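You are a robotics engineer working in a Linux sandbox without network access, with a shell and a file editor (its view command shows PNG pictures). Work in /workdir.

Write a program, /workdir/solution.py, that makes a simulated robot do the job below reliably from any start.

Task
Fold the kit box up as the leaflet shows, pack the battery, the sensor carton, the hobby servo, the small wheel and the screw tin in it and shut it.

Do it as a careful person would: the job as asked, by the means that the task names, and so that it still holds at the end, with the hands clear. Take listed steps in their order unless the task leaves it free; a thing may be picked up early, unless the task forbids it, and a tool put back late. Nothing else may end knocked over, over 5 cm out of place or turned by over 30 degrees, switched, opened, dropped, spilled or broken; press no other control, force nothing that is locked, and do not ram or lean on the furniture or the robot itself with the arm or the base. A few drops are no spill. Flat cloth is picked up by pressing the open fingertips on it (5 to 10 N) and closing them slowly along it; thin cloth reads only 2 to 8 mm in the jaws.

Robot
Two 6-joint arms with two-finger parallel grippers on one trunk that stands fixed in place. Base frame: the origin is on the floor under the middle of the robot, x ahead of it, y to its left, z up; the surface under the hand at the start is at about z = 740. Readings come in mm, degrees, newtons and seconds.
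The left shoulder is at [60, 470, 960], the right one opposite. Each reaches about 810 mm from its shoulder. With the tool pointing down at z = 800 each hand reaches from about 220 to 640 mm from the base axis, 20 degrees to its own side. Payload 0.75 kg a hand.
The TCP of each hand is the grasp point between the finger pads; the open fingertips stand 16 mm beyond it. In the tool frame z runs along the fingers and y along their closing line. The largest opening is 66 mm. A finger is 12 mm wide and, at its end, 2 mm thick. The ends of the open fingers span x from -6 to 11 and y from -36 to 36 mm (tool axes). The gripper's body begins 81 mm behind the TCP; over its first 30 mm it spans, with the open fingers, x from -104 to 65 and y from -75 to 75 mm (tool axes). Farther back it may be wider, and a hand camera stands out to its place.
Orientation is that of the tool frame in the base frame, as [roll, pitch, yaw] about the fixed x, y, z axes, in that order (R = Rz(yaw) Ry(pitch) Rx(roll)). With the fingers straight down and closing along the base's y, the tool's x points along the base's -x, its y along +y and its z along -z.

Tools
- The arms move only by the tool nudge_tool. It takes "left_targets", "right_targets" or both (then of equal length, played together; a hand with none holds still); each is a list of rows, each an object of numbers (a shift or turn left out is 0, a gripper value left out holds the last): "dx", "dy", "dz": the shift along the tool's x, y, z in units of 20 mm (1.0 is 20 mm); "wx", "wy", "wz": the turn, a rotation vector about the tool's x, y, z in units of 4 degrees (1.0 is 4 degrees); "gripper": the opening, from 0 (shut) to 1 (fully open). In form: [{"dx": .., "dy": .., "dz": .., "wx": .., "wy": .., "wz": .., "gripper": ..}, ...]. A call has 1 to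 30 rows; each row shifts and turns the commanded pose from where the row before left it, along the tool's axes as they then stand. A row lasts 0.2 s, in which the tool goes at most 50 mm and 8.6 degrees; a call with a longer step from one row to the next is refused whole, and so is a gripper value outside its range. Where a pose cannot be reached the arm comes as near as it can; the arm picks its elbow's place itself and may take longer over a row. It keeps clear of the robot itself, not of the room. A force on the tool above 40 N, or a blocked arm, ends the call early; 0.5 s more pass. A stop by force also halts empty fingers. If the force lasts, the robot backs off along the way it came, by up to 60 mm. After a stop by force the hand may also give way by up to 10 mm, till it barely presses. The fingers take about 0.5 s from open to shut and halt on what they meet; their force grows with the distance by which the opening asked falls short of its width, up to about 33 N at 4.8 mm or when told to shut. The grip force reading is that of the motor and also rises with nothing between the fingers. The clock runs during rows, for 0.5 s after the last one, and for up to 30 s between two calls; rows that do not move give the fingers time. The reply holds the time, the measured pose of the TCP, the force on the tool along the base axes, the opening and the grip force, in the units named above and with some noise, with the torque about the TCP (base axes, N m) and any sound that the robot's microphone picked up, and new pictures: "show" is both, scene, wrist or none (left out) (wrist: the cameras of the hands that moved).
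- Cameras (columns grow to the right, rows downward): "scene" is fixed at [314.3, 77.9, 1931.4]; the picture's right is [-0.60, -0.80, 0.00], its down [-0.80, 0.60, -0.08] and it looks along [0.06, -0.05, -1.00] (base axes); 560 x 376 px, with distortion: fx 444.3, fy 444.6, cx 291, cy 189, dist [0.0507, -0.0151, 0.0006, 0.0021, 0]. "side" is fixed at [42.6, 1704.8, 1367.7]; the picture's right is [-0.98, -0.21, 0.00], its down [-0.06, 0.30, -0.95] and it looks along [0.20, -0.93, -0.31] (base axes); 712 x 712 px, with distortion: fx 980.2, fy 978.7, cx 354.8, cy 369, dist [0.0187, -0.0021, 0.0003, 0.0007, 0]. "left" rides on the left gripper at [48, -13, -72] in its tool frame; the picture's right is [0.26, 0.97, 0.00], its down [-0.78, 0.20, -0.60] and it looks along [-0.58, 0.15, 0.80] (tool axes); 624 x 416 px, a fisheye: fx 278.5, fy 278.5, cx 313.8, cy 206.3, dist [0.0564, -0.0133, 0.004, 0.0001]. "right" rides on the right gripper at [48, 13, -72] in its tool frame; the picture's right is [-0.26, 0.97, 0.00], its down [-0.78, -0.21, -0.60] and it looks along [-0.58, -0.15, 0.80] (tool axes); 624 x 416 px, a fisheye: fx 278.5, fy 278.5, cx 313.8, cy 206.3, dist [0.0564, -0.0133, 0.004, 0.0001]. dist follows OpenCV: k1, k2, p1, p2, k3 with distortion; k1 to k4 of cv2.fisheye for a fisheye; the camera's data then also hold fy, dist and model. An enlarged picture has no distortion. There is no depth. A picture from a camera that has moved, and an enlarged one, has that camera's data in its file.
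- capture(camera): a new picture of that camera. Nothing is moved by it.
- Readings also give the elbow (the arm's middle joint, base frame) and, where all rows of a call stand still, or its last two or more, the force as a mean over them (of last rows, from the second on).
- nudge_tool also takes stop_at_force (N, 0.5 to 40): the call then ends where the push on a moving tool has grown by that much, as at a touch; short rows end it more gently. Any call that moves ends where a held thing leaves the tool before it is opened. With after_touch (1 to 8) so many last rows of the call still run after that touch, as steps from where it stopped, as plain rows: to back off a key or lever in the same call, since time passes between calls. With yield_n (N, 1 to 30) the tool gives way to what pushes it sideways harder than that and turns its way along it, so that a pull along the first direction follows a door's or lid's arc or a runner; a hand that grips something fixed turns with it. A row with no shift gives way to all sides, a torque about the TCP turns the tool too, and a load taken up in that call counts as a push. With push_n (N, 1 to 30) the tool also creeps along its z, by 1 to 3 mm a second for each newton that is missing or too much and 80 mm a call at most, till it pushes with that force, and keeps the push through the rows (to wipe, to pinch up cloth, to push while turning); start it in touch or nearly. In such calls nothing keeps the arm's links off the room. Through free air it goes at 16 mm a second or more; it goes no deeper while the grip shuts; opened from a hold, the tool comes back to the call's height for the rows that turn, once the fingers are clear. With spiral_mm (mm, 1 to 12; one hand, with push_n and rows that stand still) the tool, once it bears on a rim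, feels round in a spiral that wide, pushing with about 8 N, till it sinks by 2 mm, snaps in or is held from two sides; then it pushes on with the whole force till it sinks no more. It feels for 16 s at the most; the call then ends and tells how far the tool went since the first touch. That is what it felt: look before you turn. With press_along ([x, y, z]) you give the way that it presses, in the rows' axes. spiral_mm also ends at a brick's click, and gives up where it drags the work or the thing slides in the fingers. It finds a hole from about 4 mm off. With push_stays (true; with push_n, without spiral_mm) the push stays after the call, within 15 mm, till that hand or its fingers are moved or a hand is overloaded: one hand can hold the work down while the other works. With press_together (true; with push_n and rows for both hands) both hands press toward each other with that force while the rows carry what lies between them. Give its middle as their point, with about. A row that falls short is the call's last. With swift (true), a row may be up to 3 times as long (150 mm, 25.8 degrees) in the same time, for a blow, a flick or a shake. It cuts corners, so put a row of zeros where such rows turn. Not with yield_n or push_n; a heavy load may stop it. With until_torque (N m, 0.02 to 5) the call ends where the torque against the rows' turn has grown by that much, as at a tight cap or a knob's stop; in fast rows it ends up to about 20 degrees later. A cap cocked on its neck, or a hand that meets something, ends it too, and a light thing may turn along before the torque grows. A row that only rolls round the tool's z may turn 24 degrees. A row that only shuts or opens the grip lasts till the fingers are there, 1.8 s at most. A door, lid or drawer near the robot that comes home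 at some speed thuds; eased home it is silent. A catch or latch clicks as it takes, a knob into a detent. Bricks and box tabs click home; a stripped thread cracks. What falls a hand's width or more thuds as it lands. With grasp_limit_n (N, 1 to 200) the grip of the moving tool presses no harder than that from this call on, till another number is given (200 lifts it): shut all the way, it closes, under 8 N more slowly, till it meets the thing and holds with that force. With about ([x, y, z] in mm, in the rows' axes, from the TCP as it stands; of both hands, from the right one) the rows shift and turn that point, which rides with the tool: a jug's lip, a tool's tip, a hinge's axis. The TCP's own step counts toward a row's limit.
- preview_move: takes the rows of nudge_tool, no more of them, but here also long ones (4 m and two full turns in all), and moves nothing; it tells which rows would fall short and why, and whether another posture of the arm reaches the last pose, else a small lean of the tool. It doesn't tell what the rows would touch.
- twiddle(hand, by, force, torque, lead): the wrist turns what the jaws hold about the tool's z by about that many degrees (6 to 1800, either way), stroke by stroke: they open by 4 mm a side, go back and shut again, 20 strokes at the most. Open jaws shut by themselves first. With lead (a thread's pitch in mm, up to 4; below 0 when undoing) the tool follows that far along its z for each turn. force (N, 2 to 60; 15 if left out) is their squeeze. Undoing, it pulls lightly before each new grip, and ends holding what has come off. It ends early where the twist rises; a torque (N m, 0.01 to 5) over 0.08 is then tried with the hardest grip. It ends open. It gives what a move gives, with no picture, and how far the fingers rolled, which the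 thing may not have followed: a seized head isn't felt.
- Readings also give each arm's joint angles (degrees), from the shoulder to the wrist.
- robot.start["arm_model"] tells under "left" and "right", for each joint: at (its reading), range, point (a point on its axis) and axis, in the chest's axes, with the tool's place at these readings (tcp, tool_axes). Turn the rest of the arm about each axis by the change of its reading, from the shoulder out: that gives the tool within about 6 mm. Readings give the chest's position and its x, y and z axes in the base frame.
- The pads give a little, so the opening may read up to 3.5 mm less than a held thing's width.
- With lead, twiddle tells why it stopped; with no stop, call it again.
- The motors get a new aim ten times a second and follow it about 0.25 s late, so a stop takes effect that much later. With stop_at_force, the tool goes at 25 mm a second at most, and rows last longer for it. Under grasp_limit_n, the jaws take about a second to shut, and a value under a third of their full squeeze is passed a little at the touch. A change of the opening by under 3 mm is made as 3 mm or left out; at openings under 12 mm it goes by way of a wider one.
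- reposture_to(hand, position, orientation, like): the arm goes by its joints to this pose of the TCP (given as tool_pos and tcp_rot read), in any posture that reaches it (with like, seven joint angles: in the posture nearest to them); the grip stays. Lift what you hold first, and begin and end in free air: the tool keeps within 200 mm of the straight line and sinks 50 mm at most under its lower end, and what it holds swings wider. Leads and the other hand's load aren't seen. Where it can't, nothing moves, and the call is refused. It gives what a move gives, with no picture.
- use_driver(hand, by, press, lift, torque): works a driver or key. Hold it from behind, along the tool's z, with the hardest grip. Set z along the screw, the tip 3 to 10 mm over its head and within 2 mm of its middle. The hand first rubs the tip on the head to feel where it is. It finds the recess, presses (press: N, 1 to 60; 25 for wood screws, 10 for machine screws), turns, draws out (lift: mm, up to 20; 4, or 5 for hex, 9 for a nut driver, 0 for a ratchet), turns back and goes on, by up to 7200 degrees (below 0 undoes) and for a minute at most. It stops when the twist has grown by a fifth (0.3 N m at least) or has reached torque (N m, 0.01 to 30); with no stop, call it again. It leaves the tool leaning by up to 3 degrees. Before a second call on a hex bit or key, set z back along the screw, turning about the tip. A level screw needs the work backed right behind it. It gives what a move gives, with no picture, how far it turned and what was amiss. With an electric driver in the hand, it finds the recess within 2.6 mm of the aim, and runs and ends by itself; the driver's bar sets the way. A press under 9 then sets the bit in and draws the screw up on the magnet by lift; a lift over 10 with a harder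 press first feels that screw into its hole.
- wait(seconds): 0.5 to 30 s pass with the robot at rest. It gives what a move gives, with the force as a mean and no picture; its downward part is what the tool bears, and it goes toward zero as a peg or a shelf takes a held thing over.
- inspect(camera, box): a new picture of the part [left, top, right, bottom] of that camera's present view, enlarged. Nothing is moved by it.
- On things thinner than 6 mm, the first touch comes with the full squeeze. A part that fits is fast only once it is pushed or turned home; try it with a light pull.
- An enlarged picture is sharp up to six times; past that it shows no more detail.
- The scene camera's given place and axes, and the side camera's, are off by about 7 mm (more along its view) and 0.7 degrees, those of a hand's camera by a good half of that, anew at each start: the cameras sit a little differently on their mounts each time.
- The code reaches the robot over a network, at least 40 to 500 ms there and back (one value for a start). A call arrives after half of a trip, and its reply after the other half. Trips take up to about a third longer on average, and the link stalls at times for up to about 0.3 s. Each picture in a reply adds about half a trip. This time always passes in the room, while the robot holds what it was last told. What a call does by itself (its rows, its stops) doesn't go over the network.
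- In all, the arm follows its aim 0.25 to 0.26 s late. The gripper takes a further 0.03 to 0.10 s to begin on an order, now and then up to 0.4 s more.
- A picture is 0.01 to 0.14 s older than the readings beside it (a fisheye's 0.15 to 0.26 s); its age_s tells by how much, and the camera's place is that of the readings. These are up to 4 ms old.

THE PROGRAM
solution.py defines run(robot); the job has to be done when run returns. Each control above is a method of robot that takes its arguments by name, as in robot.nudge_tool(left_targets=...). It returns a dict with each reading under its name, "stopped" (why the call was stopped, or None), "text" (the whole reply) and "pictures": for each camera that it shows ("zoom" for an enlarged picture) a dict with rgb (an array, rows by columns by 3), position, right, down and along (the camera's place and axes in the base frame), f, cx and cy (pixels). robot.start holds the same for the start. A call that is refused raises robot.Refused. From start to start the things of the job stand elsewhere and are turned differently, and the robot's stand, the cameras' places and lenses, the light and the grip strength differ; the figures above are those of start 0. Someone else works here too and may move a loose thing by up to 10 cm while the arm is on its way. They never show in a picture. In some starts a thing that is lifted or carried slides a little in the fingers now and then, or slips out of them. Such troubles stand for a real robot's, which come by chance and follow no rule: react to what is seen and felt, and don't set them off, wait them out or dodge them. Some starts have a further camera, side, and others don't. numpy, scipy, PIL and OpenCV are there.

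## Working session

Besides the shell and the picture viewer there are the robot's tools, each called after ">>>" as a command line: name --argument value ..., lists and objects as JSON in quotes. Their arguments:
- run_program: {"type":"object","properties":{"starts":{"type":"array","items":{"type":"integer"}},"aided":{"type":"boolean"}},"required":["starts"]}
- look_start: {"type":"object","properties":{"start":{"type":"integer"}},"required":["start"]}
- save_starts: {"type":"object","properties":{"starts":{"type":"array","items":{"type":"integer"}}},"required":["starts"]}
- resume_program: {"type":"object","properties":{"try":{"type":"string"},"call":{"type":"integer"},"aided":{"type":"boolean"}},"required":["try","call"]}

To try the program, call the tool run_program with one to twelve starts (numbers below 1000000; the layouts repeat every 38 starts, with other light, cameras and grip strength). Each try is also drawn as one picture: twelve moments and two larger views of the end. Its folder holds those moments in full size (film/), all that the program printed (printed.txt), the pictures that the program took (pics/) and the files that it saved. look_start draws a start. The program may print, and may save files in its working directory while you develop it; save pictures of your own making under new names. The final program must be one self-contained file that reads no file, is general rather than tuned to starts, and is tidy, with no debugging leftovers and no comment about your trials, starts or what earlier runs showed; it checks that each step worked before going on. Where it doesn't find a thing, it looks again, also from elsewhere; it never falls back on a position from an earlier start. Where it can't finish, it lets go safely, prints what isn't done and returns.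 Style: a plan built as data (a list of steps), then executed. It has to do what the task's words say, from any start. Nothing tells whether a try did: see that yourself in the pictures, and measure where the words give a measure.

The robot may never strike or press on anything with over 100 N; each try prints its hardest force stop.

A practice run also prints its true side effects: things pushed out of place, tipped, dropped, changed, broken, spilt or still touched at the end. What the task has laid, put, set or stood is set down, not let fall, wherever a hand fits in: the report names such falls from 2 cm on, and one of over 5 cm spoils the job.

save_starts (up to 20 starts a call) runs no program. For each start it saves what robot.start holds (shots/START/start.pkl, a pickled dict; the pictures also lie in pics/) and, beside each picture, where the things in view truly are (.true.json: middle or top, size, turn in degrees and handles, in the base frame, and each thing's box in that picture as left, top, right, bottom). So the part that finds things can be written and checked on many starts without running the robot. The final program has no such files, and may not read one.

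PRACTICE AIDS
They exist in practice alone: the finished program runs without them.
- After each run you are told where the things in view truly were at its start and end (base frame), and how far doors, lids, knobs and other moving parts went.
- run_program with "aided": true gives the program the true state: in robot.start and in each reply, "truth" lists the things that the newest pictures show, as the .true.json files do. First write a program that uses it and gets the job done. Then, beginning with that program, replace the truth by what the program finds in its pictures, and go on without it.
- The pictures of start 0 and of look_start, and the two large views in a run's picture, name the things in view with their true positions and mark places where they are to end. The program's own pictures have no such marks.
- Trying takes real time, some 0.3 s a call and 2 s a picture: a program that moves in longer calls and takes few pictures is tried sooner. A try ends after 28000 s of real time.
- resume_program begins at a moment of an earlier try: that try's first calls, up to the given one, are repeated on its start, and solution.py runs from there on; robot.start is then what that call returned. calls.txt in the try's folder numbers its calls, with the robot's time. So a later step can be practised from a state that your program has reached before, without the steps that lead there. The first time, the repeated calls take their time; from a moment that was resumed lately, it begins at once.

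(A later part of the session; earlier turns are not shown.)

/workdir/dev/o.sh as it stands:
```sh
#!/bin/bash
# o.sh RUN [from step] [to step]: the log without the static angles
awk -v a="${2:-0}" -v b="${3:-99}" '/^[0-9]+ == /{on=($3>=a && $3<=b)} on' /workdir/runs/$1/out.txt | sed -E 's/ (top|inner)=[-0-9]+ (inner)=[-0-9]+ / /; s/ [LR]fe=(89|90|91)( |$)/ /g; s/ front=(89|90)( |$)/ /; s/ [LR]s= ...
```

```bash
cd /workdir; sed -n 288,466p src/h_job.py
```

```text
        def freedom(to):
            gaps = [distance_to(np.linspace(p, to, 8), outline) for outline in outlines]
            return min(min(0, d[1:].min() - min(d[0], item.radius + 5)) * 8 for d in gaps) - np.linalg.norm(to - p)

        places = self.free_places(item, arm, [footprint(self.box)], 45)[:300] + Z * THICK
        return max(places[np.linalg.norm(places - p, axis=1) > 25], key=freedom)

    def plan_rake(self, item, arm, to):
        """How far from its middle, and with which tool axes, the hand gets at a thing's top to draw it to a place."""
        inward, around, options = arm.inward(item.at), self.around(item), []
        for aside, tilt, swing, turn in lattice((0, item.width / 2 - 10), (-22, -12, 0, 12, 22, 31, 39),
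                                                range(-30, 31, 15), range(-100, 101, 25)):
            toward, p = rot(Z * swing) @ inward, item.top_point() + aside * inward
            R = aim(-Z * cosd(tilt) - toward * sind(tilt), rot(Z * turn) @ toward)
            space = min(BERTH, room(arm.furniture, p, R, 0))
            if arm.easy(p, R) and space > 0 and room(around, p, R, 0) > 5:
                options.append((space - (aside + abs(tilt) + abs(swing) / 4 + abs(turn) / 8) / 20, space, aside * inward, R))
        for slack in (3, BERTH):
            for _, space, aside, R in sorted(options, key=lambda option: -option[0])[:60]:
                first, *ways = sum(rake_ways(item.top_point() + aside, to + aside, R), [])
                if (all(arm.easy(way.p, way.R) and room(around, way.p, way.R, 0) > 5 for way in [first] + ways)
                        and arm.fits(arm.route(first, 100) + ways, max(-2, space - slack))):
                    return aside, R
        raise Failed('the %s is out of reach' % item.name)

    def rake(self, item, arm):
        """Draws a thing that an upright hand cannot take into the open, with the fingertips on its top."""
        to = self.open_place(item, arm)
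        aside, R = self.plan_rake(item, arm, to)
        if self.stays(item, arm, rake_ways(item.top_point() + aside, to + aside, R)[0][0]):
            land, drag = rake_ways(item.top_point() + aside, to + aside, R)
            self.move(arm, land)
            if abs(arm.tip()[2] - land[-1].p[2]) > 8:
                raise Failed('the fingertips did not land on the ' + item.name)
            self.move(arm, drag)
            item.at[:2] = to[:2]
            self.spot(item)

    def grip_axes(self, item, arm):
        """Tool axes for taking a thing from above, with as much room as may be; None if there is none."""
        p, inward, around = item.grip_point(), arm.inward(item.at), self.around(item)
        first, step = (rot(Z * item.at[2]) @ X, 180) if item.period else (inward, 30)
        options = [aim(-Z, rot(Z * turn) @ first) for turn in range(0, 360, step)]
        options = [(min(12, room(around, p, R, item.opening)), R) for R in options if R[:, 0] @ inward > -.88
                   and min(room(arm.furniture, p + Z * h, R, OPENING) for h in (0, 30, 60)) > BERTH]
        options = [(space + 4 * R[:, 0] @ inward, R) for space, R in options if space > 3]
        return max(options, key=lambda option: option[0])[1] if options and arm.span(p) < 590 else None

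    def grasp(self, item):
        """Takes a thing that was just seen; returns the hand and the thing's middle on its underside in tool axes."""
        for _ in range(7):
            arm, yaw = self.nearest(item.at), item.at[2]
            R = self.grip_axes(item, arm)
            if R is None:
                self.rake(item, arm)
            elif self.stays(item, arm, Way(vec(*item.at[:2], TABLE + 65), R)):
                break
        else:
            raise Failed('the hand does not get at the ' + item.name)
        R = rot(Z * wrap(item.at[2] - yaw, 180)) @ R
        p = item.grip_point()
        self.move(arm, [Way(p + Z * 30, R, item.opening), Way(p, R, step=8)], step=20)
        if arm.tip()[2] - p[2] > 6:
            raise Failed('the hand met something at the ' + item.name)
        self.move(arm, Way(p, R, 0, dwell=5), grasp_limit_n=25)
        if abs(arm.width + 1.5 - item.width) > 5:
            raise Failed('the %s is not properly in the fingers' % item.name)
        return arm, R.T @ (vec(*item.at[:2], TABLE) - p)

    def carry_ways(self, item, arm, p1, R1):
        """Ways that keep a gripped thing low, rise only to pass over the box, and go round the furniture."""
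        p0, R0 = arm.pose()
        for corner in [p0] + [vec(min(p0[0], x), *p0[1:]) for x in self.box.at[0] + vec(70, 0)]:
            path = np.r_[np.linspace(p0, corner, 3)[:-1], np.linspace(corner, p1, 9)]
            turns = np.r_[0, 0, np.linspace(0, arm.heading(p1, R1) - arm.heading(corner, R0), 9)]
            path[:, 2] = TABLE + np.interp(distance_to(path, footprint(self.box)) - item.radius, (25, 90), (HIGH + 23, 36))
            ways = [Way(p0 + Z * 12, R0, step=6)] + [arm.eased(Way(p, rot(Z * a) @ R0)) for p, a in zip(path, turns)]
            apart = gap(self.furniture, path)
            if apart.min() >= min(apart[0] - 2, item.radius + BERTH) and arm.fits(ways, BERTH):
                break
        return ways

    def carry(self, item, arm, offset, to, R, before_setting_down=None):
        """Carries a gripped thing to a place and sets it down there."""
        (p0, R0), p1 = arm.pose(), to - R @ offset
        ways = self.carry_ways(item, arm, p1, R)
        try:
            self.move(arm, ways, step=25, laden=True)
            if before_setting_down:
                to, R = before_setting_down()
                p1 = to - R @ offset
            self.move(arm, [arm.eased(Way(vec(*p1[:2], ways[-1].p[2]), R)), Way(p1 + Z * 10, R, step=12),
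                            Way(p1 - Z, R, push=-3 * Z, step=3)], laden=True)
            if abs(arm.width + 1.5 - item.width) > 6:
                raise Failed('the %s slipped from the fingers' % item.name)
            if np.linalg.norm((arm.tip() - p1)[:2]) > 12 or arm.tip()[2] - p1[2] > THICK + 6:
                raise Failed('the %s does not go down to its place' % item.name)
        except Failed:
            item.at[:2] = arm.tip()[:2]
            if arm.width > item.width / 2:
                self.move(arm, [Way(p0 + Z * 30, R0), Way(p0, R0, step=5)], HIGH + 23)
                item.at[:2] = p0[:2]
            raise
        p = vec(*p1[:2], max(p1[2], arm.tip()[2] - 2))
        self.move(arm, [Way(p, R, min(OPENING, item.width + 10), dwell=3), Way(p + Z * 25, R, step=8),
                        arm.eased(Way(vec(*p[:2], TABLE + 95), R))], step=20)
        item.at = vec(*to[:2], item.at[2] + rotvec(R @ R0.T)[2])

    # -- the steps

    def work_place(self, y, which):
        return vec(self.window[which][1] - 12, self.near * y, 90 + 90 * self.near)

    def clear(self):
        """Moves the things that lie where the blank and the fingers will pass."""
        sweep = between(self.box, self.work_place(50, FAR), 4)
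        places = [self.box.moved(self.work_place(50, which)) for which in (FAR, NEAR)]
        keep_out = [np.vstack([footprint(box) for box in sweep]),
                    np.vstack([box.point(np.c_[WORK_ROOM, np.zeros(len(WORK_ROOM))]) for box in places])]

        def in_the_way(item):
            return any(distance_to([item.at], outline)[0] < item.radius + 4 for outline in keep_out)

        for item in self.items.values():
            if item.at is not None and in_the_way(item):
                self.spot(item)
                if in_the_way(item):
                    arm, offset = self.grasp(item)
                    self.carry(item, arm, offset, self.free_places(item, arm, keep_out, 20)[0], arm.goal[1])

    def slide(self, y, which, focus):
        """Drags the box square to the robot and its floor to this y, with room for a hand at one side of the focus."""
        box, goal, (least, most) = self.box, self.work_place(y, which), self.window[which]

        def lies_well():
            return (least < box.point(0, focus, 0)[0] < most and abs(box.at[1] - goal[1]) < 20
                    and abs(wrap(goal[2] - box.at[2])) < 6)

        if lies_well():
            return
        for _ in range(5):
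            self.look(self.rear, self.vantage(250, 150, 10))
            if lies_well():
                return
            self.holds.clear()
            self.hold_floor(self.front, -180 if box.fold['front'] < 20 else -35, force=10)
            self.hold(self.rear, (0, 285, CARD), lean(box, (0, 1), 8, (0, 1)), 10)
            rows = 2 + int(np.linalg.norm(vec(*(goal - box.at)[:2], 4 * wrap(goal[2] - box.at[2]))) / 9)
            sweep, paths = between(box, goal, rows), {}
            for arm in self.hands.arms:
                p, R = arm.goal
                P = [b.point(box.local(p)) for b in sweep]
                along = unit(P[-1] - P[0])
                force = 10.5 + 3.5 * along @ arm.inward(p)
                paths[arm] = [arm.eased(Way(a, b.R @ box.R.T @ R, push=force * (.45 * along - Z))) for a, b in zip(P, sweep)]
                paths[arm][-1].dwell = 2
                paths[arm].append(Way(P[-1], paths[arm][-1].R, push=-force * Z, dwell=1))
            box.at = goal.copy()
            self.hands.move(paths)
        raise Failed('the box does not follow the hands')

    def pinch(self, arm, cut, width, rest, turn):
        self.move(arm, pinch_ways(cut, width, rest, turn)[0], 60, step=15)
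        u, z = cut.finger(arm, -1)
        if abs(z - CARD) > 7:
            raise Failed('the finger did not land beside the crease')
        self.move(arm, pinch_ways(cut, width, rest, turn, -u)[1], step=15, grasp_limit_n=12 if rest < 3 else 10)
        arm.nudge = arm.nudge + Z * (CARD - z)

    def fold_panel(self, arm, pin, name, crease, pitches, size, most, press, least, ears=(), drag=0.):
        """Starts a panel's crease by pinching, then bends it to most, until it stays at least at an angle."""
        box, pinched = self.box, False
        for _ in range(8):
            cut = Cut(box, *crease, pitches[0])
            ways = [cut.over(-55), cut.over(30)] if name != 'flap' else [cut.over(-20), self.vantage(420, 110)]
            angle = self.gauge(arm, name, np.arange(0, 125, 4.), ways, ears if box.fold[name] > 50 else ())
            if angle >= least:
                return
            self.hold_floor(self.front if arm is self.rear else self.rear, *pin)
```

```bash
cd /workdir; cat src/a_geom.py src/b_arm.py
```

```text
import re
from functools import partial

import cv2
import numpy as np
from scipy.optimize import least_squares
from scipy.spatial import ConvexHull
from scipy.spatial.transform import Rotation

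TABLE = 740.0
X, Y, Z = np.eye(3)


class Failed(Exception):
    """A step did not work and could not be put right."""


def vec(*a):
    return np.array(a, float)


def unit(v):
    v = np.asarray(v, float)
    return v / (np.linalg.norm(v, axis=-1, keepdims=True) + 1e-12)


def rot(w):
    """Rotation matrix of a rotation vector in degrees."""
    return cv2.Rodrigues(np.radians(np.asarray(w, float)))[0]


def rotvec(R):
    return Rotation.from_matrix(R).as_rotvec(degrees=True)


def nearest_rotation(A):
    u, _, v = np.linalg.svd(np.asarray(A, float))
    return u @ v


def sind(a):
    return np.sin(np.radians(a))


def cosd(a):
    return np.cos(np.radians(a))


def wrap(a, period=360.0):
    return (a + period / 2) % period - period / 2


def lattice(*axes):
    """All points with these coordinates."""
    return np.stack(np.meshgrid(*axes, indexing='ij'), -1).reshape(-1, len(axes)).astype(float)


def aim(fingers, camera):
    """Tool axes with the fingers along one direction and the camera on the side of another."""
    z = unit(fingers)
    x = unit(camera - np.dot(camera, z) * z)
    return np.column_stack([x, np.cross(z, x), z])


# ---------------------------------------------------------------- the arms

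JOINTS = [0, 1, 3, 4, 5, 6]
TIP = vec(3.3, 0, 16.5)                        # middle of the shut fingertips, tool axes
OPENING = 66.0
LINK_KG = vec(.8, .35, .4, .12, .65)
SAG = vec(0, .155, .125, .5, .3, 0)            # degrees that a joint gives per N m of weight
BAND = vec(.08, .08, .25, .14, .2, .14)        # degrees that a joint trails its aim ...
BAND_LOAD = vec(0, .09, .055, 0, 0, 0)         # ... and more per N m that it bears
GIVE = vec(.78, .18, .23, .65, .3, 3.)         # degrees per N m of push
WRIST = vec(3.4, 0, 216.2)                     # from the wrist to the fingertips, tool axes
STRETCH = 592.0                                # the wrist's farthest easy distance from the shoulder
FINGER = np.vstack([lattice(np.linspace(-5 - .35 * h, 5 + .3 * h, 2 + h // 14), np.linspace(0, 3 + .42 * h, 2 + h // 30), (-h,))
                    for h in (0, 15, 32, 50)])
PALM = np.vstack([lattice((-38, 28), range(-75, 76, 25), (-88, -120)), lattice((62,), (-26, 26), (-84, -114)),
                  lattice((-118, -90, -62), (-22, 22), (-108, -132, -156)),
                  lattice((-42, 30), (-30, 30), (-160, -200, -240))])
BERTH = 15.0                                   # what a hand keeps from the furniture where it has a choice


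def solid(corners):
    """The planes of the faces of the convex body between some corners and the table."""
    return ConvexHull(np.vstack([corners, corners * (1, 1, 0) + Z * (TABLE - 50)])).equations


def gap(solids, P):
    """About how far points lie outside some solids."""
    return np.min([np.full(P.shape[:-1], 1e3)] + [(P @ faces[:, :3].T + faces[:, 3]).max(-1) for faces in solids], 0)


def room(solids, p, R, opening):
    """How far a hand keeps from some solids."""
    finger = FINGER + Y * opening / 2
    return gap(solids, p + np.vstack([PALM, finger, finger * (1, -1, 1)]) @ R.T).min()


# the part of the robot's trunk that a hand may come near
BODY = solid(np.vstack([lattice((-300, x), (-700, 700), (z,)) for x, z in ((175, 836), (135, 935))]))


class Way:
    """A point of a path: fingertip place, tool axes, opening (mm) and push (N)."""

    def __init__(self, p, R, grip=None, push=(0, 0, 0), step=None, dwell=0):
        self.p, self.R, self.grip, self.push = np.array(p, float), R, grip, np.array(push, float)
        self.step, self.dwell = step, dwell


class Arm:
    """Kinematics of one arm, as the motors read it and as calibrated against the blank."""

    def __init__(self, name, start):
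        self.name = name
        self.side = 1 if name == 'left' else -1
        model = start['arm_model'][name]
        chest, axes = np.array(start['chest position']), np.array(start['chest axes']).T
        self.home = np.array(model['at'])[JOINTS]
        self.limits = np.array(model['range'])[JOINTS]
        self.points = np.array(model['point'])[JOINTS] @ axes.T + chest
        self.axes = unit(np.array(model['axis'])[JOINTS] @ axes.T)
        self.tool = axes @ nearest_rotation(np.array(model['tool_axes']).T)
        self.tip0 = axes @ model['tcp'] + chest + self.tool @ TIP
        self.forget()
        self.read(start)
        self.aimed = self.q + self.lead(self.q, np.zeros(6))
        self.trend = np.zeros(6)
        self.push = np.zeros(3)
        self.grip = self.width
        self.goal = self.pose()
        self.furniture = [BODY]

    def forget(self):
        """Drops the calibration."""
        self.offset, self.droop, self.shift = np.zeros(6), np.zeros(6), np.zeros(3)
        self.mount, self.nudge = np.zeros(6), np.zeros(3)

    def chain(self, q):
        """Fingertip, tool axes, and a point and the direction of each joint's axis."""
        R, t, P, A = np.eye(3), np.zeros(3), np.empty((6, 3)), np.empty((6, 3))
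        for i in range(6):
            P[i], A[i] = R @ self.points[i] + t, R @ self.axes[i]
            D = rot(A[i] * (q[i] - self.home[i]))
            R, t = D @ R, D @ (t - P[i]) + P[i]
        return R @ self.tip0 + t, R @ self.tool, P, A

    def weight(self, q):
        """Torque of the arm's own weight on each joint, N m."""
        p, R, P, A = self.chain(q)
        mids = np.vstack([(P[1:5] + P[2:6]) / 2, p + R @ vec(-18, 0, -116)])
        borne = np.triu(np.ones((6, 5)), -1) * LINK_KG * 9.81e-3
        arm = (borne[:, :, None] * (mids[None] - P[:, None])).sum(1)
        return A[:, 1] * arm[:, 0] - A[:, 0] * arm[:, 1]

    def fk(self, q, true=True):
        if not true:
            return self.chain(q)[:2]
        p, R = self.chain(q + self.offset + self.droop * self.weight(q))[:2]
        return p + self.shift + self.nudge, R

    def ik(self, p, R, q, true=True):
        """Joint angles for a pose, found from q on; None if it is out of reach."""
        q = np.array(q, float)
        for _ in range(25):
            p0, R0 = self.fk(q, true)
            miss = np.r_[p - p0, np.radians(rotvec(R @ R0.T)) * 200]
            if np.abs(miss).max() < .03:
                return q
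            tip, _, P, A = self.chain(q)
            J = np.r_[np.cross(A, tip - P).T, A.T * 200]
            step = np.degrees(J.T @ np.linalg.solve(J @ J.T + np.eye(6), miss))
            q += step * min(1, 25 / np.abs(step).max())
        return None

    def lead(self, q, trend, push=np.zeros(3)):
        """How far the aim must lie beyond q to make up for weight, friction and a push."""
        load = self.weight(q)
        tip, _, P, A = self.chain(q)
        torque = np.cross(A, tip - P) @ push / 1000
        return -SAG * load + (BAND + BAND_LOAD * np.abs(load)) * trend + GIVE * torque

    def read(self, reply):
        R = Rotation.from_euler('xyz', reply[self.name + '_tcp_rot'], degrees=True).as_matrix()
        self.reading = np.array(reply[self.name + '_tool_pos'], float), R
        q = np.array(reply[self.name + '_joint angles'])[JOINTS]
        fine = self.ik(self.reading[0] + R @ TIP, R, q, true=False)
        self.q = fine if fine is not None and np.abs(fine - q).max() < 1.5 else q
        self.width = reply[self.name + '_gripper_width']
        self.force = np.array(reply.get(self.name + '_mean force', reply[self.name + '_force']), float)

    def pose(self):
        return self.fk(self.q)

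    def tip(self):
        return self.pose()[0]

    def stations(self, ways, step, berth=-3.):
        """Cuts a path into rows: joint angles, opening and push for each."""
        (p0, R0), q, grip, push = self.pose(), self.q, self.grip, self.push
        out, berth = [], min(berth, room(self.furniture, p0, R0, OPENING) - 3)
        for way in ways:
            turn = rotvec(way.R @ R0.T)
            stride = way.step or step
            n = int(np.ceil(max(np.linalg.norm(way.p - p0) / stride,
                                np.linalg.norm(turn) / min(6.5, stride * .6), 1e-3)))
            grip = grip if way.grip is None else way.grip
            for t in np.arange(1, n + 1) / n:
                p, R = p0 + t * (way.p - p0), rot(turn * t) @ R0
                if room(self.furniture, p, R, grip) < berth:
                    raise Failed('the %s hand has no room on its way to %s' % (self.name, np.round(way.p)))
                nxt = self.ik(p, R, q)
                if nxt is None or not self.allowed(nxt) or np.abs(nxt - q).max() > 30:
                    raise Failed('the %s arm cannot reach %s' % (self.name, np.round(way.p)))
                q = nxt
                out.append((q, grip, push + t * (way.push - push)))
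            out += [out[-1]] * way.dwell
            p0, R0, push = way.p, way.R, way.push
        return out

    def fits(self, ways, berth=-3.):
        try:
            return bool(self.stations(ways, 25, berth))
        except Failed:
            return False

    def easy(self, p, R):
        """Whether a pose is well within reach."""
        wrist = p - R @ WRIST - self.points[1]
        far = np.linalg.norm(wrist)
        return far < STRETCH and np.degrees(np.arccos(wrist[2] / far) - np.arccos(far / 606)) < 75

    def eased(self, way):
        """The way itself, or with the hand leaning: toward the shoulder if it is far, off the trunk if it is near."""
        axis = Y if way.p[0] < 330 and self.easy(way.p, way.R) else np.cross(Z, self.inward(way.p))
        for angle in range(0, 50, 3):
            R = rot(axis * angle) @ way.R
            if self.easy(way.p, R) and room([BODY], way.p, R, way.grip or 0) > 12:
                break
        return Way(way.p, R, way.grip, way.push, way.step, way.dwell)

    def inward(self, p):
        """The level direction from a place to the shoulder."""
        return unit(vec(*self.points[1, :2] - p[:2], 0))

    def span(self, p):
        return np.linalg.norm(p[..., :2] - self.points[1, :2], axis=-1)

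    def heading(self, p, R):
        """The compass angle of the hand's camera, counted on from the shoulder's side as the wrist turns."""
        inward = np.degrees(np.arctan2(*(p - self.points[1])[1::-1])) + 180
        return inward + wrap(np.degrees(np.arctan2(R[1, 0], R[0, 0])) - inward)

    def route(self, way, height):
        """Ways up, across at a height above the table and down to a way, as the wrist and the furniture allow."""
        p, R = self.pose()
        top = max(TABLE + height, min(p[2], way.p[2]))
        up = [Way(p + Z, R, step=.5)] if self.push.any() else []
        up += [self.eased(Way(vec(*p[:2], top), R))] if p[2] < top - 8 else []
        down = [self.eased(Way(vec(*way.p[:2], top), way.R, way.grip))] if way.p[2] < top - 8 else []
        ends, middle = [vec(min(x, 400), y, top) for x, y, _ in (p, way.p)], vec(*(p + way.p)[:2] / 2, top)
        turning, back = (self.eased(Way(a, aim(-Z, self.points[1] - a))) for a in (middle, np.mean(ends, 0)))
        leave, enter = self.eased(Way(ends[0], R)), self.eased(Way(ends[1], way.R, way.grip))
        for berth in (min(BERTH, room(self.furniture, way.p, way.R, OPENING) - 3), -3):
            for via in ([], [turning], [leave, enter], [leave, back, enter]):
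                if self.fits(up + via + down + [way], berth):
                    return up + via + down + [way]
        return up + down + [way]

    def allowed(self, q):
        return bool(np.all(q > self.limits[:, 0] + 3) and np.all(q < self.limits[:, 1] - 3))

    def row_to(self, aimed, grip):
        """The row that takes the commanded pose to these joint angles, or as far as a row goes."""
        (p0, R0), (p1, R1) = self.fk(self.aimed, False), self.fk(aimed, False)
        shift, turn = R0.T @ (p1 - R1 @ TIP - p0 + R0 @ TIP), rotvec(R0.T @ R1)
        over = max(np.linalg.norm(shift) / 49, np.linalg.norm(turn) / 8.4)
        if over > 1:
            return self.row_to(self.aimed + (aimed - self.aimed) * .95 / over, grip)
        self.aimed, self.grip = aimed, grip
        values = np.r_[shift / 20, turn / 4, np.clip(grip / OPENING, 0, 1)]
        return dict(zip(('dx', 'dy', 'dz', 'wx', 'wy', 'wz', 'gripper'), map(float, values)))


class Hands:
    """Moves the two arms along paths of their true fingertips."""

    def __init__(self, robot):
        self.robot = robot
        self.left, self.right = Arm('left', robot.start), Arm('right', robot.start)
        self.arms = self.left, self.right
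        self.reply, self.clicks = robot.start, 0

    def call(self, tool, **args):
        reply = getattr(self.robot, tool)(**args)
        if 'left_tool_pos' in reply:
            self.reply = reply
            self.clicks += str(reply.get('heard')).count('click')
            for arm in self.arms:
                arm.read(reply)
        return reply

    def play(self, tracks, laden=False, **options):
        """Plays lists of stations. Card that slips from the fingers ends a call, but not the path."""
        n, first = max(map(len, tracks.values())), 0
        while first < n:
            rows = {}
            for arm, track in tracks.items():
                rows[arm.name + '_targets'], last = [], arm.q if not first else track[min(first, len(track)) - 1][0]
                for i in range(first, min(n, first + 30)):
                    q, grip, arm.push = track[min(i, len(track) - 1)]
                    arm.trend, last = np.clip(arm.trend + (q - last) / .1, -1, 1), q
                    rows[arm.name + '_targets'].append(arm.row_to(q + arm.lead(q, arm.trend, arm.push), grip))
            extra = {k: v for k, v in options.items() if k != 'show' or first + 30 >= n}
            reply = self.call('nudge_tool', **rows, **extra)
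            stop = reply['stopped'] or any('out of reach' in key for key in reply) and 'a hand fell short of its way'
            if stop:
                for arm in tracks:
                    arm.trend, arm.push = np.zeros(6), np.zeros(3)
                    arm.aimed = arm.q + arm.lead(arm.q, arm.trend)
                slip = re.search(r'row (\d+).*left the tool', stop)
                if laden or not slip:
                    raise Failed(stop)
            first += max(1, int(slip[1]) - 1) if stop else 30

    def move(self, paths, step=35, brace=None, **options):
        """paths: for each arm a Way or a list of them; step: mm a row; brace: a hand that pushes against them."""
        paths = {arm: ways if isinstance(ways, list) else [ways] for arm, ways in paths.items()}
        tracks = {arm: arm.stations(ways, step) for arm, ways in paths.items()}
        if brace:
            track, = tracks.values()
            tracks[brace] = [(brace.q, brace.grip, vec(*-.6 * push[:2], brace.push[2])) for _, _, push in track]
        for arm, ways in paths.items():
            arm.goal = ways[-1].p, ways[-1].R
        self.play(tracks, **options)

    def swing(self, arm, p, R, like):
        """Goes by the joints to a pose in the posture near 'like'; the commanded pose is then exactly known."""
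        q = arm.ik(p, R, like)
        if q is None or not arm.allowed(q):
            raise Failed('the %s arm cannot reach %s' % (arm.name, np.round(p)))
        arm.trend, arm.push = np.sign(q - arm.q), np.zeros(3)
        aimed = q + arm.lead(q, arm.trend)
        tip, axes = arm.fk(aimed, False)
        self.call('reposture_to', hand=arm.name, position=list(map(float, tip - axes @ TIP)),
                  orientation=list(map(float, Rotation.from_matrix(axes).as_euler('xyz', degrees=True))),
                  like=list(map(float, np.insert(aimed, 2, 0))))
        arm.aimed, arm.goal = aimed, (np.array(p, float), R)
```

```bash
cd /workdir; cat src/g_paths.py; dev/o.sh 080_start17 20 21
```

```text
# ---------------------------------------------------------------- paths that fold card
# A crease keeps about 0.6 of the angle at which it was held, so each is bent well past its goal.

LID = LID_END - END - WALL
HIGH = 55.0                                    # height of the folded walls
KEEPS = .6


def polar(r, angle):
    return r * vec(cosd(angle), sind(angle))


def lean(box, toward, angle, camera):
    """Tool axes of a hand that leans toward one side of the box with its camera on another."""
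    return box.R @ aim(-Z * cosd(angle) - vec(*toward, 0) * sind(angle), vec(*camera, 0))


def finger_reach(R, sign, toward, height=None):
    """How far a finger stands out from its tip's inner edge in a direction: at the tip, or at a height over it."""
    edges = np.array([(x, sign * y, 0) for x in (4.9, -4.9) for y in (0, 2.5)]) @ R.T
    if height is not None:
        slopes = np.array([(x, sign * y, -1) for x in (.21, -.35) for y in (.09, .42)]) @ R.T
        edges = edges + slopes * ((height - edges[:, 2]) / slopes[:, 2])[:, None]
    return (edges @ toward).max()


def touching(p, R, force=0, **options):
    """The way at which the lowest corner of the shut fingertips lies on a level face at p."""
    return Way(p + R[:, 0] * 4.85 * np.clip(R[2, 0] / .2, -1, 1), R, 0, -Z * force, **options)


def moment(length, angle, rest=0):
    """What a crease of this length takes to bend, N mm."""
    return length * max(1.05, .67 + .0065 * angle) * np.clip((angle - rest) / (10 + .7 * rest), 0, 1)


class Cut:
    """The upright plane across a crease that lies on the table; u points outward, the fingers close along it."""

    def __init__(self, box, at, out, camera, pitch=0):
        self.origin, self.u, self.camera = box.point(*at, 0), box.R @ vec(*out, 0), box.R @ vec(*camera, 0)
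        self.upright = aim(-Z * cosd(pitch) - self.camera * sind(pitch), self.camera)
        self.corner = 4.85 * np.tan(np.radians(pitch))

    def v(self, u, z):
        return self.u * u + Z * z

    def R(self, tilt):
        return rot(np.cross(Z, self.u) * tilt) @ self.upright

    def way(self, u, z, tilt, half, push=(0, 0), **options):
        """The hand leans outward by tilt; the point (u, z) lies outward of the fingertips' middle by half."""
        R = self.R(tilt)
        p = self.origin + self.v(u - half * cosd(tilt), z + half * sind(tilt)) - R[:, 2] * self.corner
        return Way(p, R, push=self.v(*push), **options)

    def over(self, u, z=105, back=20):
        """A way from which the hand looks along the crease."""
        return Way(self.origin + self.v(u, z) + self.camera * back, self.upright)

    def finger(self, arm, side):
        """Where the outer (1) or the inner (-1) fingertip is, as (u, z)."""
        p, R = arm.pose()
        p = p + R[:, 1] * np.sign(R[:, 1] @ self.u) * side * arm.width / 2 + R[:, 2] * self.corner - self.origin
        return vec(p @ self.u, p[2])

    def bent(self, arm):
        """The angle of a panel that lies against the outer finger."""
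        u, z = self.finger(arm, 1) + (1.5, -CARD / 2)
        return np.degrees(np.arctan2(z, u) + np.arcsin(CARD / 2 / np.hypot(u, z)))


def pinch_ways(cut, width, rest, turn, landed=8.5):
    """One fingertip pins the card inside the crease, the other grips the panel's cut edge and swings it up."""
    inside, rise, wide = 8.5, width * sind(rest), min(OPENING, width + 15)

    def at(z, tilt, opening, force=0, pull=0, **options):
        return cut.way(-inside, z + 2.5 * sind(max(tilt, 0)), -tilt, -opening / 2, (-pull, -force), **options)

    def span(tilt):
        return landed * cosd(tilt) + np.sqrt(width ** 2 - (rise + landed * sind(tilt)) ** 2)

    land = [at(12 + rise, -2, wide, grip=wide), at(5, -2, wide, step=4), at(CARD, -2, wide, 24, step=1)]
    swing = [at(CARD, -2, span(0), 29, 4, grip=span(0) - 13, step=3, dwell=4), at(CARD, 4, span(4) - 1, 29, 4, step=4),
             at(CARD, turn, span(turn) - 3, 27, 6, step=7, dwell=5), at(CARD, turn, span(turn) - 3, 12, 3, dwell=1),
             at(CARD + 2, turn * .8, wide, grip=wide, step=5), at(10, turn / 2, wide, step=8), at(45, 0, wide)]
    return land, swing


def bend_ways(cut, width, length, rest, most, press, drag):
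    """The outer finger pushes a raised panel over by its edge, then by its face; and the way back.

    It also drags along the crease, by a share of its push, lest the box turn about the hand that pins it."""
    def way(q, push=(0, 0), **options):
        way = cut.way(*q, 4, OPENING / 2, push, **options)
        way.push += cut.camera * drag * min(0, push[0])
        return way

    def at(angle, depth, share=1., down=0., extra=0., **options):
        under, M = vec(0, CARD / 2) + polar(CARD / 2, angle - 90), moment(length, angle, rest)
        if angle <= 90:
            inward = max(M / width, np.interp(angle, (35, 60), (6, 0)))
            q = under + polar(width, angle) - (0, depth)
            push = vec(-inward, max(0, M / width - inward * sind(angle)) * cosd(angle) - down)
        else:
            q = under + polar(width - depth, angle)
            push = (polar(1, angle + 90) - polar(min(.5, (angle - 90) / 100), angle)) * M / (width - depth)
        return way(q, push * share + polar(extra, angle + 90), **options)

    depth = min(14, width * sind(rest) - 1)
    u, z = polar(width, min(rest, 90)) - (0, depth)
    bend = [way((u + 7, z + depth + 15), grip=OPENING), way((u + 7, z + 3), step=10), way((u + 6, z), step=3),
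            at(rest, depth, step=2.5, dwell=1)]
    for angle in np.linspace(rest, most, int((most - rest) / 7) + 2)[1:]:
        bend.append(at(angle, np.interp(angle, (55, 90), (depth, 14)),
                       down=np.interp(angle, (45, 65), (0, 4 * (depth < 13))), step=8))
    if press:
        bend.append(at(most + 1, 14, extra=press, step=.25))
    end = KEEPS * most
    back = [at(angle, 14, .8 * (angle - end) / (most - end), step=12) for angle in np.linspace(most, end, 7)[1:]]
    u = max(0, width * cosd(end)) + 10
    return bend, back + [way((u, width - 14), step=10), way((u, width + 25))]


def square_ways(cut):
    """The outer finger nudges a wall that leans outward upright."""
    def at(u, z, force=0, **options):
        return cut.way(u, z, 4, OPENING / 2, (-force, 0), **options)
    return [at(18, 72, grip=OPENING), at(18, 38, step=12), at(-2, 38, 3, step=4, dwell=4), at(10, 38, step=4), at(12, 75)]


def ear_ways(box, side, end, rest, most=148, r=44., height=14.):
    """One finger sweeps a side wall's ear inward, low down; and the way back."""
    R = Cut(box, (0, 0), (side, 0), (0, end), 20).R(6)
    sign = np.sign(R[:, 1] @ box.R[:, 0] * side)

    def finger(p, opening, **options):
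        return Way(p - R[:, 1] * sign * opening / 2, R, opening, **options)

    def at(angle, opening, share, off=0., **options):
        ahead = box.R @ vec(-side * cosd(angle), -end * sind(angle), 0)
        reach = max(finger_reach(R, sign, ahead), finger_reach(R, sign, ahead, 50 - height))
        p = box.point(side * (SIDE - r * sind(angle)), end * (EAR + r * cosd(angle)), height)
        push = ahead * share * moment(47, angle + 45) / r
        return finger(p - ahead * (reach + CARD / 2 + off), opening, push=push, **options)

    outside = box.point(side * (SIDE + 54), end * (EAR + np.interp(rest, (-62, -45), (2, 30))), height)
    bend = [finger(outside + Z * 65, OPENING), finger(outside, OPENING),
            finger(box.point(side * (SIDE + 25), end * (EAR + 34), height), OPENING, step=10)]
    bend += [at(a, np.interp(a, (10, 70), (OPENING, 30)), 1, step=9) for a in np.linspace(0, most, 14)]
    last = KEEPS * most - 5
    back = [at(a, 30, .9 * (a - last) / (most - last), step=14) for a in np.linspace(most, last, 5)[1:]]
    clear = at(last, 30, 0, 8)
    return bend, back + [clear, Way(clear.p + Z * 60, R)]


def inner_point(front, over, r, off=0.):
    """A point on the inner wall's outer face, r from its crease; over: the sum of the two upper creases."""
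    return (vec(0, CARD / 2) + polar(WALL, front) + polar(6.7, front + over / 2) + polar(r, front + over)
            + polar(CARD / 2 + off, front + over - 90))


def raise_ways(cut, rise):
    """The outer finger pushes front wall and inner wall up together by the raised far edge."""
    def at(u, z, push=(0, 0), tilt=4, **options):
        return cut.way(u, z, tilt, OPENING / 2, push, **options)

    length, depth = 109., min(12, rise - .5)
    ways = [at(length + 8, rise + 35, grip=OPENING), at(length + 8, rise - depth + 3, step=10),
            at(length + 7, rise - depth, step=3), at(length, rise - depth, (-6, 0), step=2.5, dwell=2)]
    for angle in np.linspace(np.degrees(rise / length), 60, 8)[1:]:
        inward = np.interp(angle, (20, 50), (6, 3))
        push = -inward, (2 - inward * sind(angle)) / cosd(angle) - 2 * (angle > 35)
        q = polar(length, angle) - (0, np.interp(angle, (35, 60), (depth, 12)))
        ways.append(at(*q, push, step=5 if angle < 15 else 8))
    for front, over, tilt in ((70, 10, 6), (85, 15, 10), (88, 25, 14), (88, 40, 18)):
        past = front + over > 90
        r = 50 - 14 * past
        q = inner_point(front, over, r) - (0, 14 * (not past))
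        ways.append(at(*q, polar(230 / (r + 6 + WALL * cosd(over)), front + over + 90), tilt, step=10))
    ways[-1].dwell = 8
    return ways + [at(10, 85, tilt=10, step=14), at(50, 85, step=14), at(80, 80, step=14), at(80, 130)]


def roll_ways(cut, front, over, r=38.):
    """The inner finger rolls the inner wall over the ears while the outer one backs the front wall."""
    def at(front, over, tilt, force, opening=None, off=0., **options):
        angle = front + over
        q = inner_point(front, over, r, off) if angle > 90 else inner_point(front, over, 50.1, off) - (0, 50.1 - r)
        q = q + (2.3, -1) if angle < 155 else q
        opening = opening or (2 - q[0]) / cosd(tilt)
        return cut.way(*q, tilt, -opening / 2, polar(force, angle + 90), grip=opening, **options)

    def behind(front, force=0, off=0., **options):
        q = polar(38, front) + polar(CARD / 2 + off, front - 90) + (0, CARD / 2)
        return cut.way(*q, 45, OPENING / 2, polar(force, front + 90), grip=OPENING, **options)

    if over < 55:
        first = at(front, over, 24, 0, OPENING, 9)
        ways = [Way(first.p + Z * 40, first.R, OPENING), first, at(front, over, 24, 1, OPENING, step=4)]
        ways += [at(a, b, 24, force, opening, step=step, dwell=2 * (b in (55, 92))) for a, b, force, opening, step in (
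            (68, over + 8, 2.5, OPENING, 10), (82, 35, 3.5, OPENING, 10), (88, 55, 6, OPENING, 8),
            (88, 75, 8, OPENING, 7), (88, 92, 10, 60, 7), (89, 110, 10, None, 5)) if a >= front and b > over]
    else:
        first = behind(front, 0, 6, step=10)
        ways = [Way(first.p + cut.v(45, 45), first.R, OPENING), first, behind(65, 3, step=5), behind(78, 5, step=5),
                behind(88, 6, step=5, dwell=2), at(89, 92, 30, 3, step=7), at(89, 110, 22, 5, step=5)]
    return ways + [at(90, 135, 16, 8, step=5, dwell=2), at(90, 155, 8, 4, step=5), at(90, 170, 0, 0, step=4, dwell=1)]


def clamp_way(cut, tilt, z, lift=0):
    """The fingers shut on the double wall; leaning outward, they draw the inner wall up."""
    return cut.way(-3.3, z, tilt, 0, (0, lift), grip=0, step=4, dwell=5)


def lid_point(back, lid, r, off=0.):
    """A point (y, z) on the lid's middle plane, r from its crease and off toward its inner side."""
    return vec(END, CARD / 2) + polar(WALL, back) + polar(r, back + lid) + polar(off, back + lid + 90)


def lid_angle(height, eye, flap):
    """The lid's angle at which, seen from the eye (y, z), the flap's edge lies at a height over the front wall's foot."""
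    lids = np.arange(85, 44, -1.)
    y, z = np.array([lid_point(90, lid, LID) + polar(43.4, 90 + lid + flap) - eye for lid in lids]).T
    return np.interp(height, eye[1] - z * (END + eye[0]) / y, lids)


def loosen_ways(box, near, most=56):
    """The lid is lifted by its flap and put back, after which its edge stands clear of the table."""
    cut = Cut(box, (0, 0), (0, 1), (near, 0))

    def at(angle, **options):
        q = lid_point(angle / 2, angle / 2, LID) + polar(22, 90 + angle / 4)
        return cut.way(*q, -angle / 4, 0, **options)

    grasp = [Way(at(0).p + Z * 60, at(0).R, 54), at(0, step=10), at(0, grip=0, dwell=6)]
    lift = [at(angle, step=14) for angle in np.linspace(0, most, 6)[1:]]
    free = at(most * KEEPS, grip=60, dwell=2)
    return grasp, lift, [at(most * KEEPS, step=14), free, Way(free.p + box.R @ vec(0, 10, 70), at(0).R, step=14)]


def lid_way(box, near, back, lid, r, opening=0, push=(0, 0), off=0., **options):
    """The leading fingertip lies on the lid r from its crease; or, while the lid overhangs, its flank on the edge."""
    R = Cut(box, (0, 0), (0, 1), (near, 0)).R(30)
    rear = np.sign(R[:, 1] @ box.R[:, 1])
    ahead = box.R @ vec(0, *polar(1, max(back + lid, 85) + 90))
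    if back + lid > 85 or opening:
        p = box.point(0, *lid_point(back, lid, r, -CARD / 2)) - ahead * (finger_reach(R, -rear, ahead) + off)
    else:
        p = box.point(0, *lid_point(back, lid, LID + 1, -CARD / 2)) - Z * (LID - r)
        p = p - ahead * (finger_reach(R, -rear, ahead, LID - r) + off)
    if lid > 60:
        opening = min(opening, (END + 2.5 - box.local(p)[1]) / cosd(30))
    return Way(p + R[:, 1] * rear * opening / 2, R, opening, box.R @ vec(0, *push), **options)


def lift_ways(at, rest):
    """The shut fingers push the lid up by its edge, on the widest arc, so that the back wall rises first; and back."""
    r = LID - min(25, lid_point(*rest, LID)[1] - 9)
    first = at(*rest, r, off=32)
    up = [Way(first.p + Z * 90, first.R, 0), first, at(*rest, r, off=16, step=6),
          at(*rest, r, 0, (-3, 0), off=5, step=3, dwell=2)]
    for angle in np.linspace(sum(rest), 90, 13)[1:]:
        push = np.interp(angle, (30, 60), (-3, -1.5)), np.interp(angle, (10, 30), (.7, 0))
        up.append(at(angle * .85, angle * .15, r, 0, push, max(0, 6 - angle / 4), step=8 if angle < 20 else 16))
    up += [at(back, lid, r, 0, polar(1.5, back + lid + 90), step=12) for back, lid in ((86, 16), (90, 26), (90, 40), (90, 55))]
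    return up, [at(75, 45, r, step=16), at(60, 35, r, step=16), at(60, 35, r, off=65)]


def lower_ways(at, rest):
    """One finger pushes the standing lid over, low down, till the other backs the back wall; and a little farther."""
    first = at(*rest, 45, OPENING, off=25 + max(0, LID * cosd(sum(rest))))
    over = [Way(first.p + Z * 150, first.R, OPENING), first, at(*rest, 45, OPENING, (-1, 0), step=10),
            at(90, max(32, rest[1]), 45, OPENING, (-4.5, 0), step=6, dwell=3)]
    down = [at(90, lid, r, OPENING, polar(3.8, 180 + lid) - (1, 0), step=4) for lid, r in ((45, 52), (58, 56), (68, 57))]
    return over + down[:2], down[2]


def tuck_ways(box, near, flap, lid, r=26.):
    """The shut fingers bend the flap in under the half-shut lid and lead it behind the front wall."""
    R = Cut(box, (0, 0), (0, -1), (near, 0)).R(27)
    inner = np.sign(R[:, 1] @ box.R[:, 1])

    def at(lid, flap, force=0., down=0., off=0., **options):
        angle = 90 + lid + flap
        ahead = box.R @ vec(0, *polar(1, angle + 90))
        p = box.point(0, *(lid_point(90, lid, LID) + polar(r, angle) + polar(CARD / 2 + off, angle - 90)))
        return Way(p - ahead * finger_reach(R, inner, ahead), R, 0, box.R @ vec(0, force, -down), **options)

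    last = 183 - lid
    ways = [at(lid, flap, off=30), at(lid, flap, step=6)]
    ways += [at(lid, a, np.interp(a, (flap, last), (2, 12)), step=4) for a in np.linspace(flap, last, 5)[1:]]
    ways[-1].dwell = 4
    return ways + [at(a, 183 - a, 12, 1, step=5) for a in np.linspace(lid, 80.5, 4)[1:]]


def rake_ways(p, to, R):
    """The shut fingertips press on the top of a thing; and draw it along, the hand coming upright as it goes."""
    along, upright = unit(to - p), aim(-Z, R[:, 0])
    turn = rotvec(upright @ R.T)
    land = [touching(p + along * 20 + Z * 45, R), touching(p + Z * 20, R, step=10), touching(p + Z * 6, R, step=6),
            touching(p - Z, R, 9, step=1.5, dwell=1)]
    drag = [touching(p + (to - p) * t - 1.5 * Z, rot(turn * t) @ R, 9, step=10) for t in (.04, .35, .7, 1)]
    for way in drag:
        way.push = way.push + 4 * along
    return land, drag + [touching(to + Z * 2, upright, step=1), touching(to + Z * 45, upright, step=12)]
232 == 20 shut the lid t=794
234 look l [400.2 9.2 179.4] err [2.2 2.2 0.4] share 0.69/1 | 
236 miss [1.1 -0.3 1.8] l [1 -89 60] F[1 -3 27] w0 | r [101 199 281] F[-1 -2 1] w57
237,238 look r [401.1 6. 179.4] err [3.1 -1. 0.4] share 0.78/2 s229 back=2(?) lid=-2(?) | flap=65 Rbe=90 Lbe=88
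239 miss [3. -3.6 2.6] l [2 -92 60] F[0 -1 29] w0 | r [3 329 26] F[-1 -2 1] w2
243,244 look r [401.8 5.2 179.9] err [2.8 -1.8 -0.1] share 0.77/2 s223 back=10(?) lid=-5(?) | flap=66 Rbe=90 Lbe=88
247 miss [0.6 -0.1 5. ] l [2 -93 60] F[-2 -1 27] w0 | r [1 -37 155] F[3 3 0] w0
250,251 look r [401.1 2.4 179.8] err [2.1 -3.6 -0.2] share 0.63/18 s98 back=47(?) lid=26(?) | flap=66 Rbe=90 Rw=94 Lbe=88
254 miss [2.8 -1.9 2.8] l [1 -96 60] F[-3 0 26] w0 | r [3 77 72] F[2 4 2] w65
256 miss [2.1 -2.7 3.3] l [0 -134 86] F[-2 1 -2] w0 | r [2 69 65] F[2 3 2] w66
257 look l [402.2 10.2 180. ] err [2.2 2.2 -0. ] share 0.64/9 | 
258 GAP 112 lid=62(62)
259 miss [3. -2.8 4. ] l [0 -190 50] F[0 1 1] w66 | r [4 77 59] F[0 0 4] w63
260,261 look l [402.5 10.5 180.1] err [2.5 1.5 0.1] share 0.60/18 | 
262 GAP 87 lid=69(69)
264 miss [8.6 17. 8.2] l [9 -69 67] F[-1 -5 6] w0 | r [1 83 56] F[-1 3 3] w63
266 miss [0.2 2.6 5.6] l [0 -55 61] F[2 -3 12] w0 | r [5 77 45] F[2 5 2] w63
267 miss [0.2 3. 2.8] l [0 -55 58] F[2 -2 14] w0 | r [5 78 45] F[2 6 4] w63
268 miss [0.2 2.6 1.1] l [0 -55 56] F[-2 2 13] w0 | r [5 78 45] F[2 3 2] w63
269 miss [0.4 2.6 0.2] l [0 -55 55] F[-4 5 14] w0 | r [5 78 45] F[2 3 2] w63
272 look l [399. 3.4 180.8] err [2. 2.4 -0.2] share 0.87/1 | 
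273 GAP 52 lid=79(63)
274,275,276 look r [400.1 3.9 179.8] err [3.1 2.9 -1.2] share 0.53/36 s192 back=103(?) lid=27(?) | flap=-3 Ls=91 Lw=98
276 TROUBLE the lid does not stay down ['shut']
276 at l [5 -189 48] F[0 1 1] w66 | r [29 382 243] F[0 0 1] w66
277 peek trouble flap=-3 Ls=91 Lw=98
281 found again [400.1 3.9 179.8]
283,284 look l [399.1 2.8 180.8] err [2.1 1.8 -0.2] share 0.65/18 | 
286 miss [13.6 -12.4 -25.7] l [14 -101 32] F[-1 1 1] w0 | r [101 197 281] F[0 1 0] w66
286 TROUBLE the left hand did not land on the box ['shut', 'hold']
286 at l [14 -101 32] F[-1 1 1] w0 | r [101 197 281] F[0 1 0] w66
287 peek trouble lid=64 flap=4 Rw=94 
292 found again [411.1 -19.3 180.7]
294 look l [411.3 -18.5 180.5] err [2.3 3.5 0.5] share 0.66/1 | 
296 miss [2.1 -1.6 0.6] l [2 -91 58] F[1 -2 26] w0 | r [99 200 282] F[0 1 0] w66
297,298,299 look r [403. 51.8 180.5] err [-6. 73.8 0.5] share 0.51/36 s14 back=95(?) lid=-12(62) | lid=62 flap=4 Ls=91 
301 miss [-8.3 5.3 7.2] l [-6 -21 58] F[-4 0 25] w0 | r [-8 84 76] F[3 10 13] w66
303 miss [-9.7 -0.4 13.3] l [0 -135 84] F[-2 0 -1] w0 | r [-10 71 75] F[4 9 16] w63
304 look l [413.4 -5.7 180.7] err [2.4 2.3 -0.3] share 0.66/9 | 
305 GAP 63 lid=76(89)
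306 miss [-9.4 0.1 5.2] l [1 -191 50] F[1 0 0] w66 | r [1 14 74] F[-5 -2 10] w62
307,308 look l [411.2 13.6 180.4] err [1.2 21.6 -0.6] share 0.37/18 | 
308 TROUBLE the box is not where it was ['shut', 'lower_lid', 'gauge_gap', 'gauge_gap', 'look', 'look']
308 at l [136 -132 179] F[0 1 0] w66 | r [1 14 74] F[-4 0 10] w62
309 peek trouble top=82 back=88 lid=91 Rbe=91 Rw=94 Lbe=90 Lw=98
313 found again [413.4 -5.7 180.7]
315 look l [411.7 -5.6 180.6] err [1.7 2.4 0.6] share 0.63/9 | 
317 miss [14.5 -12.3 -27.9] l [15 -101 30] F[0 0 0] w0 | r [98 199 281] F[2 0 0] w66
317 TROUBLE the left hand did not land on the box ['shut', 'hold']
317 at l [15 -101 30] F[0 0 0] w0 | r [98 199 281] F[2 0 0] w66
318 peek trouble lid=62 flap=-12 Rw=94 
319 GAVE UP shut the lid
```

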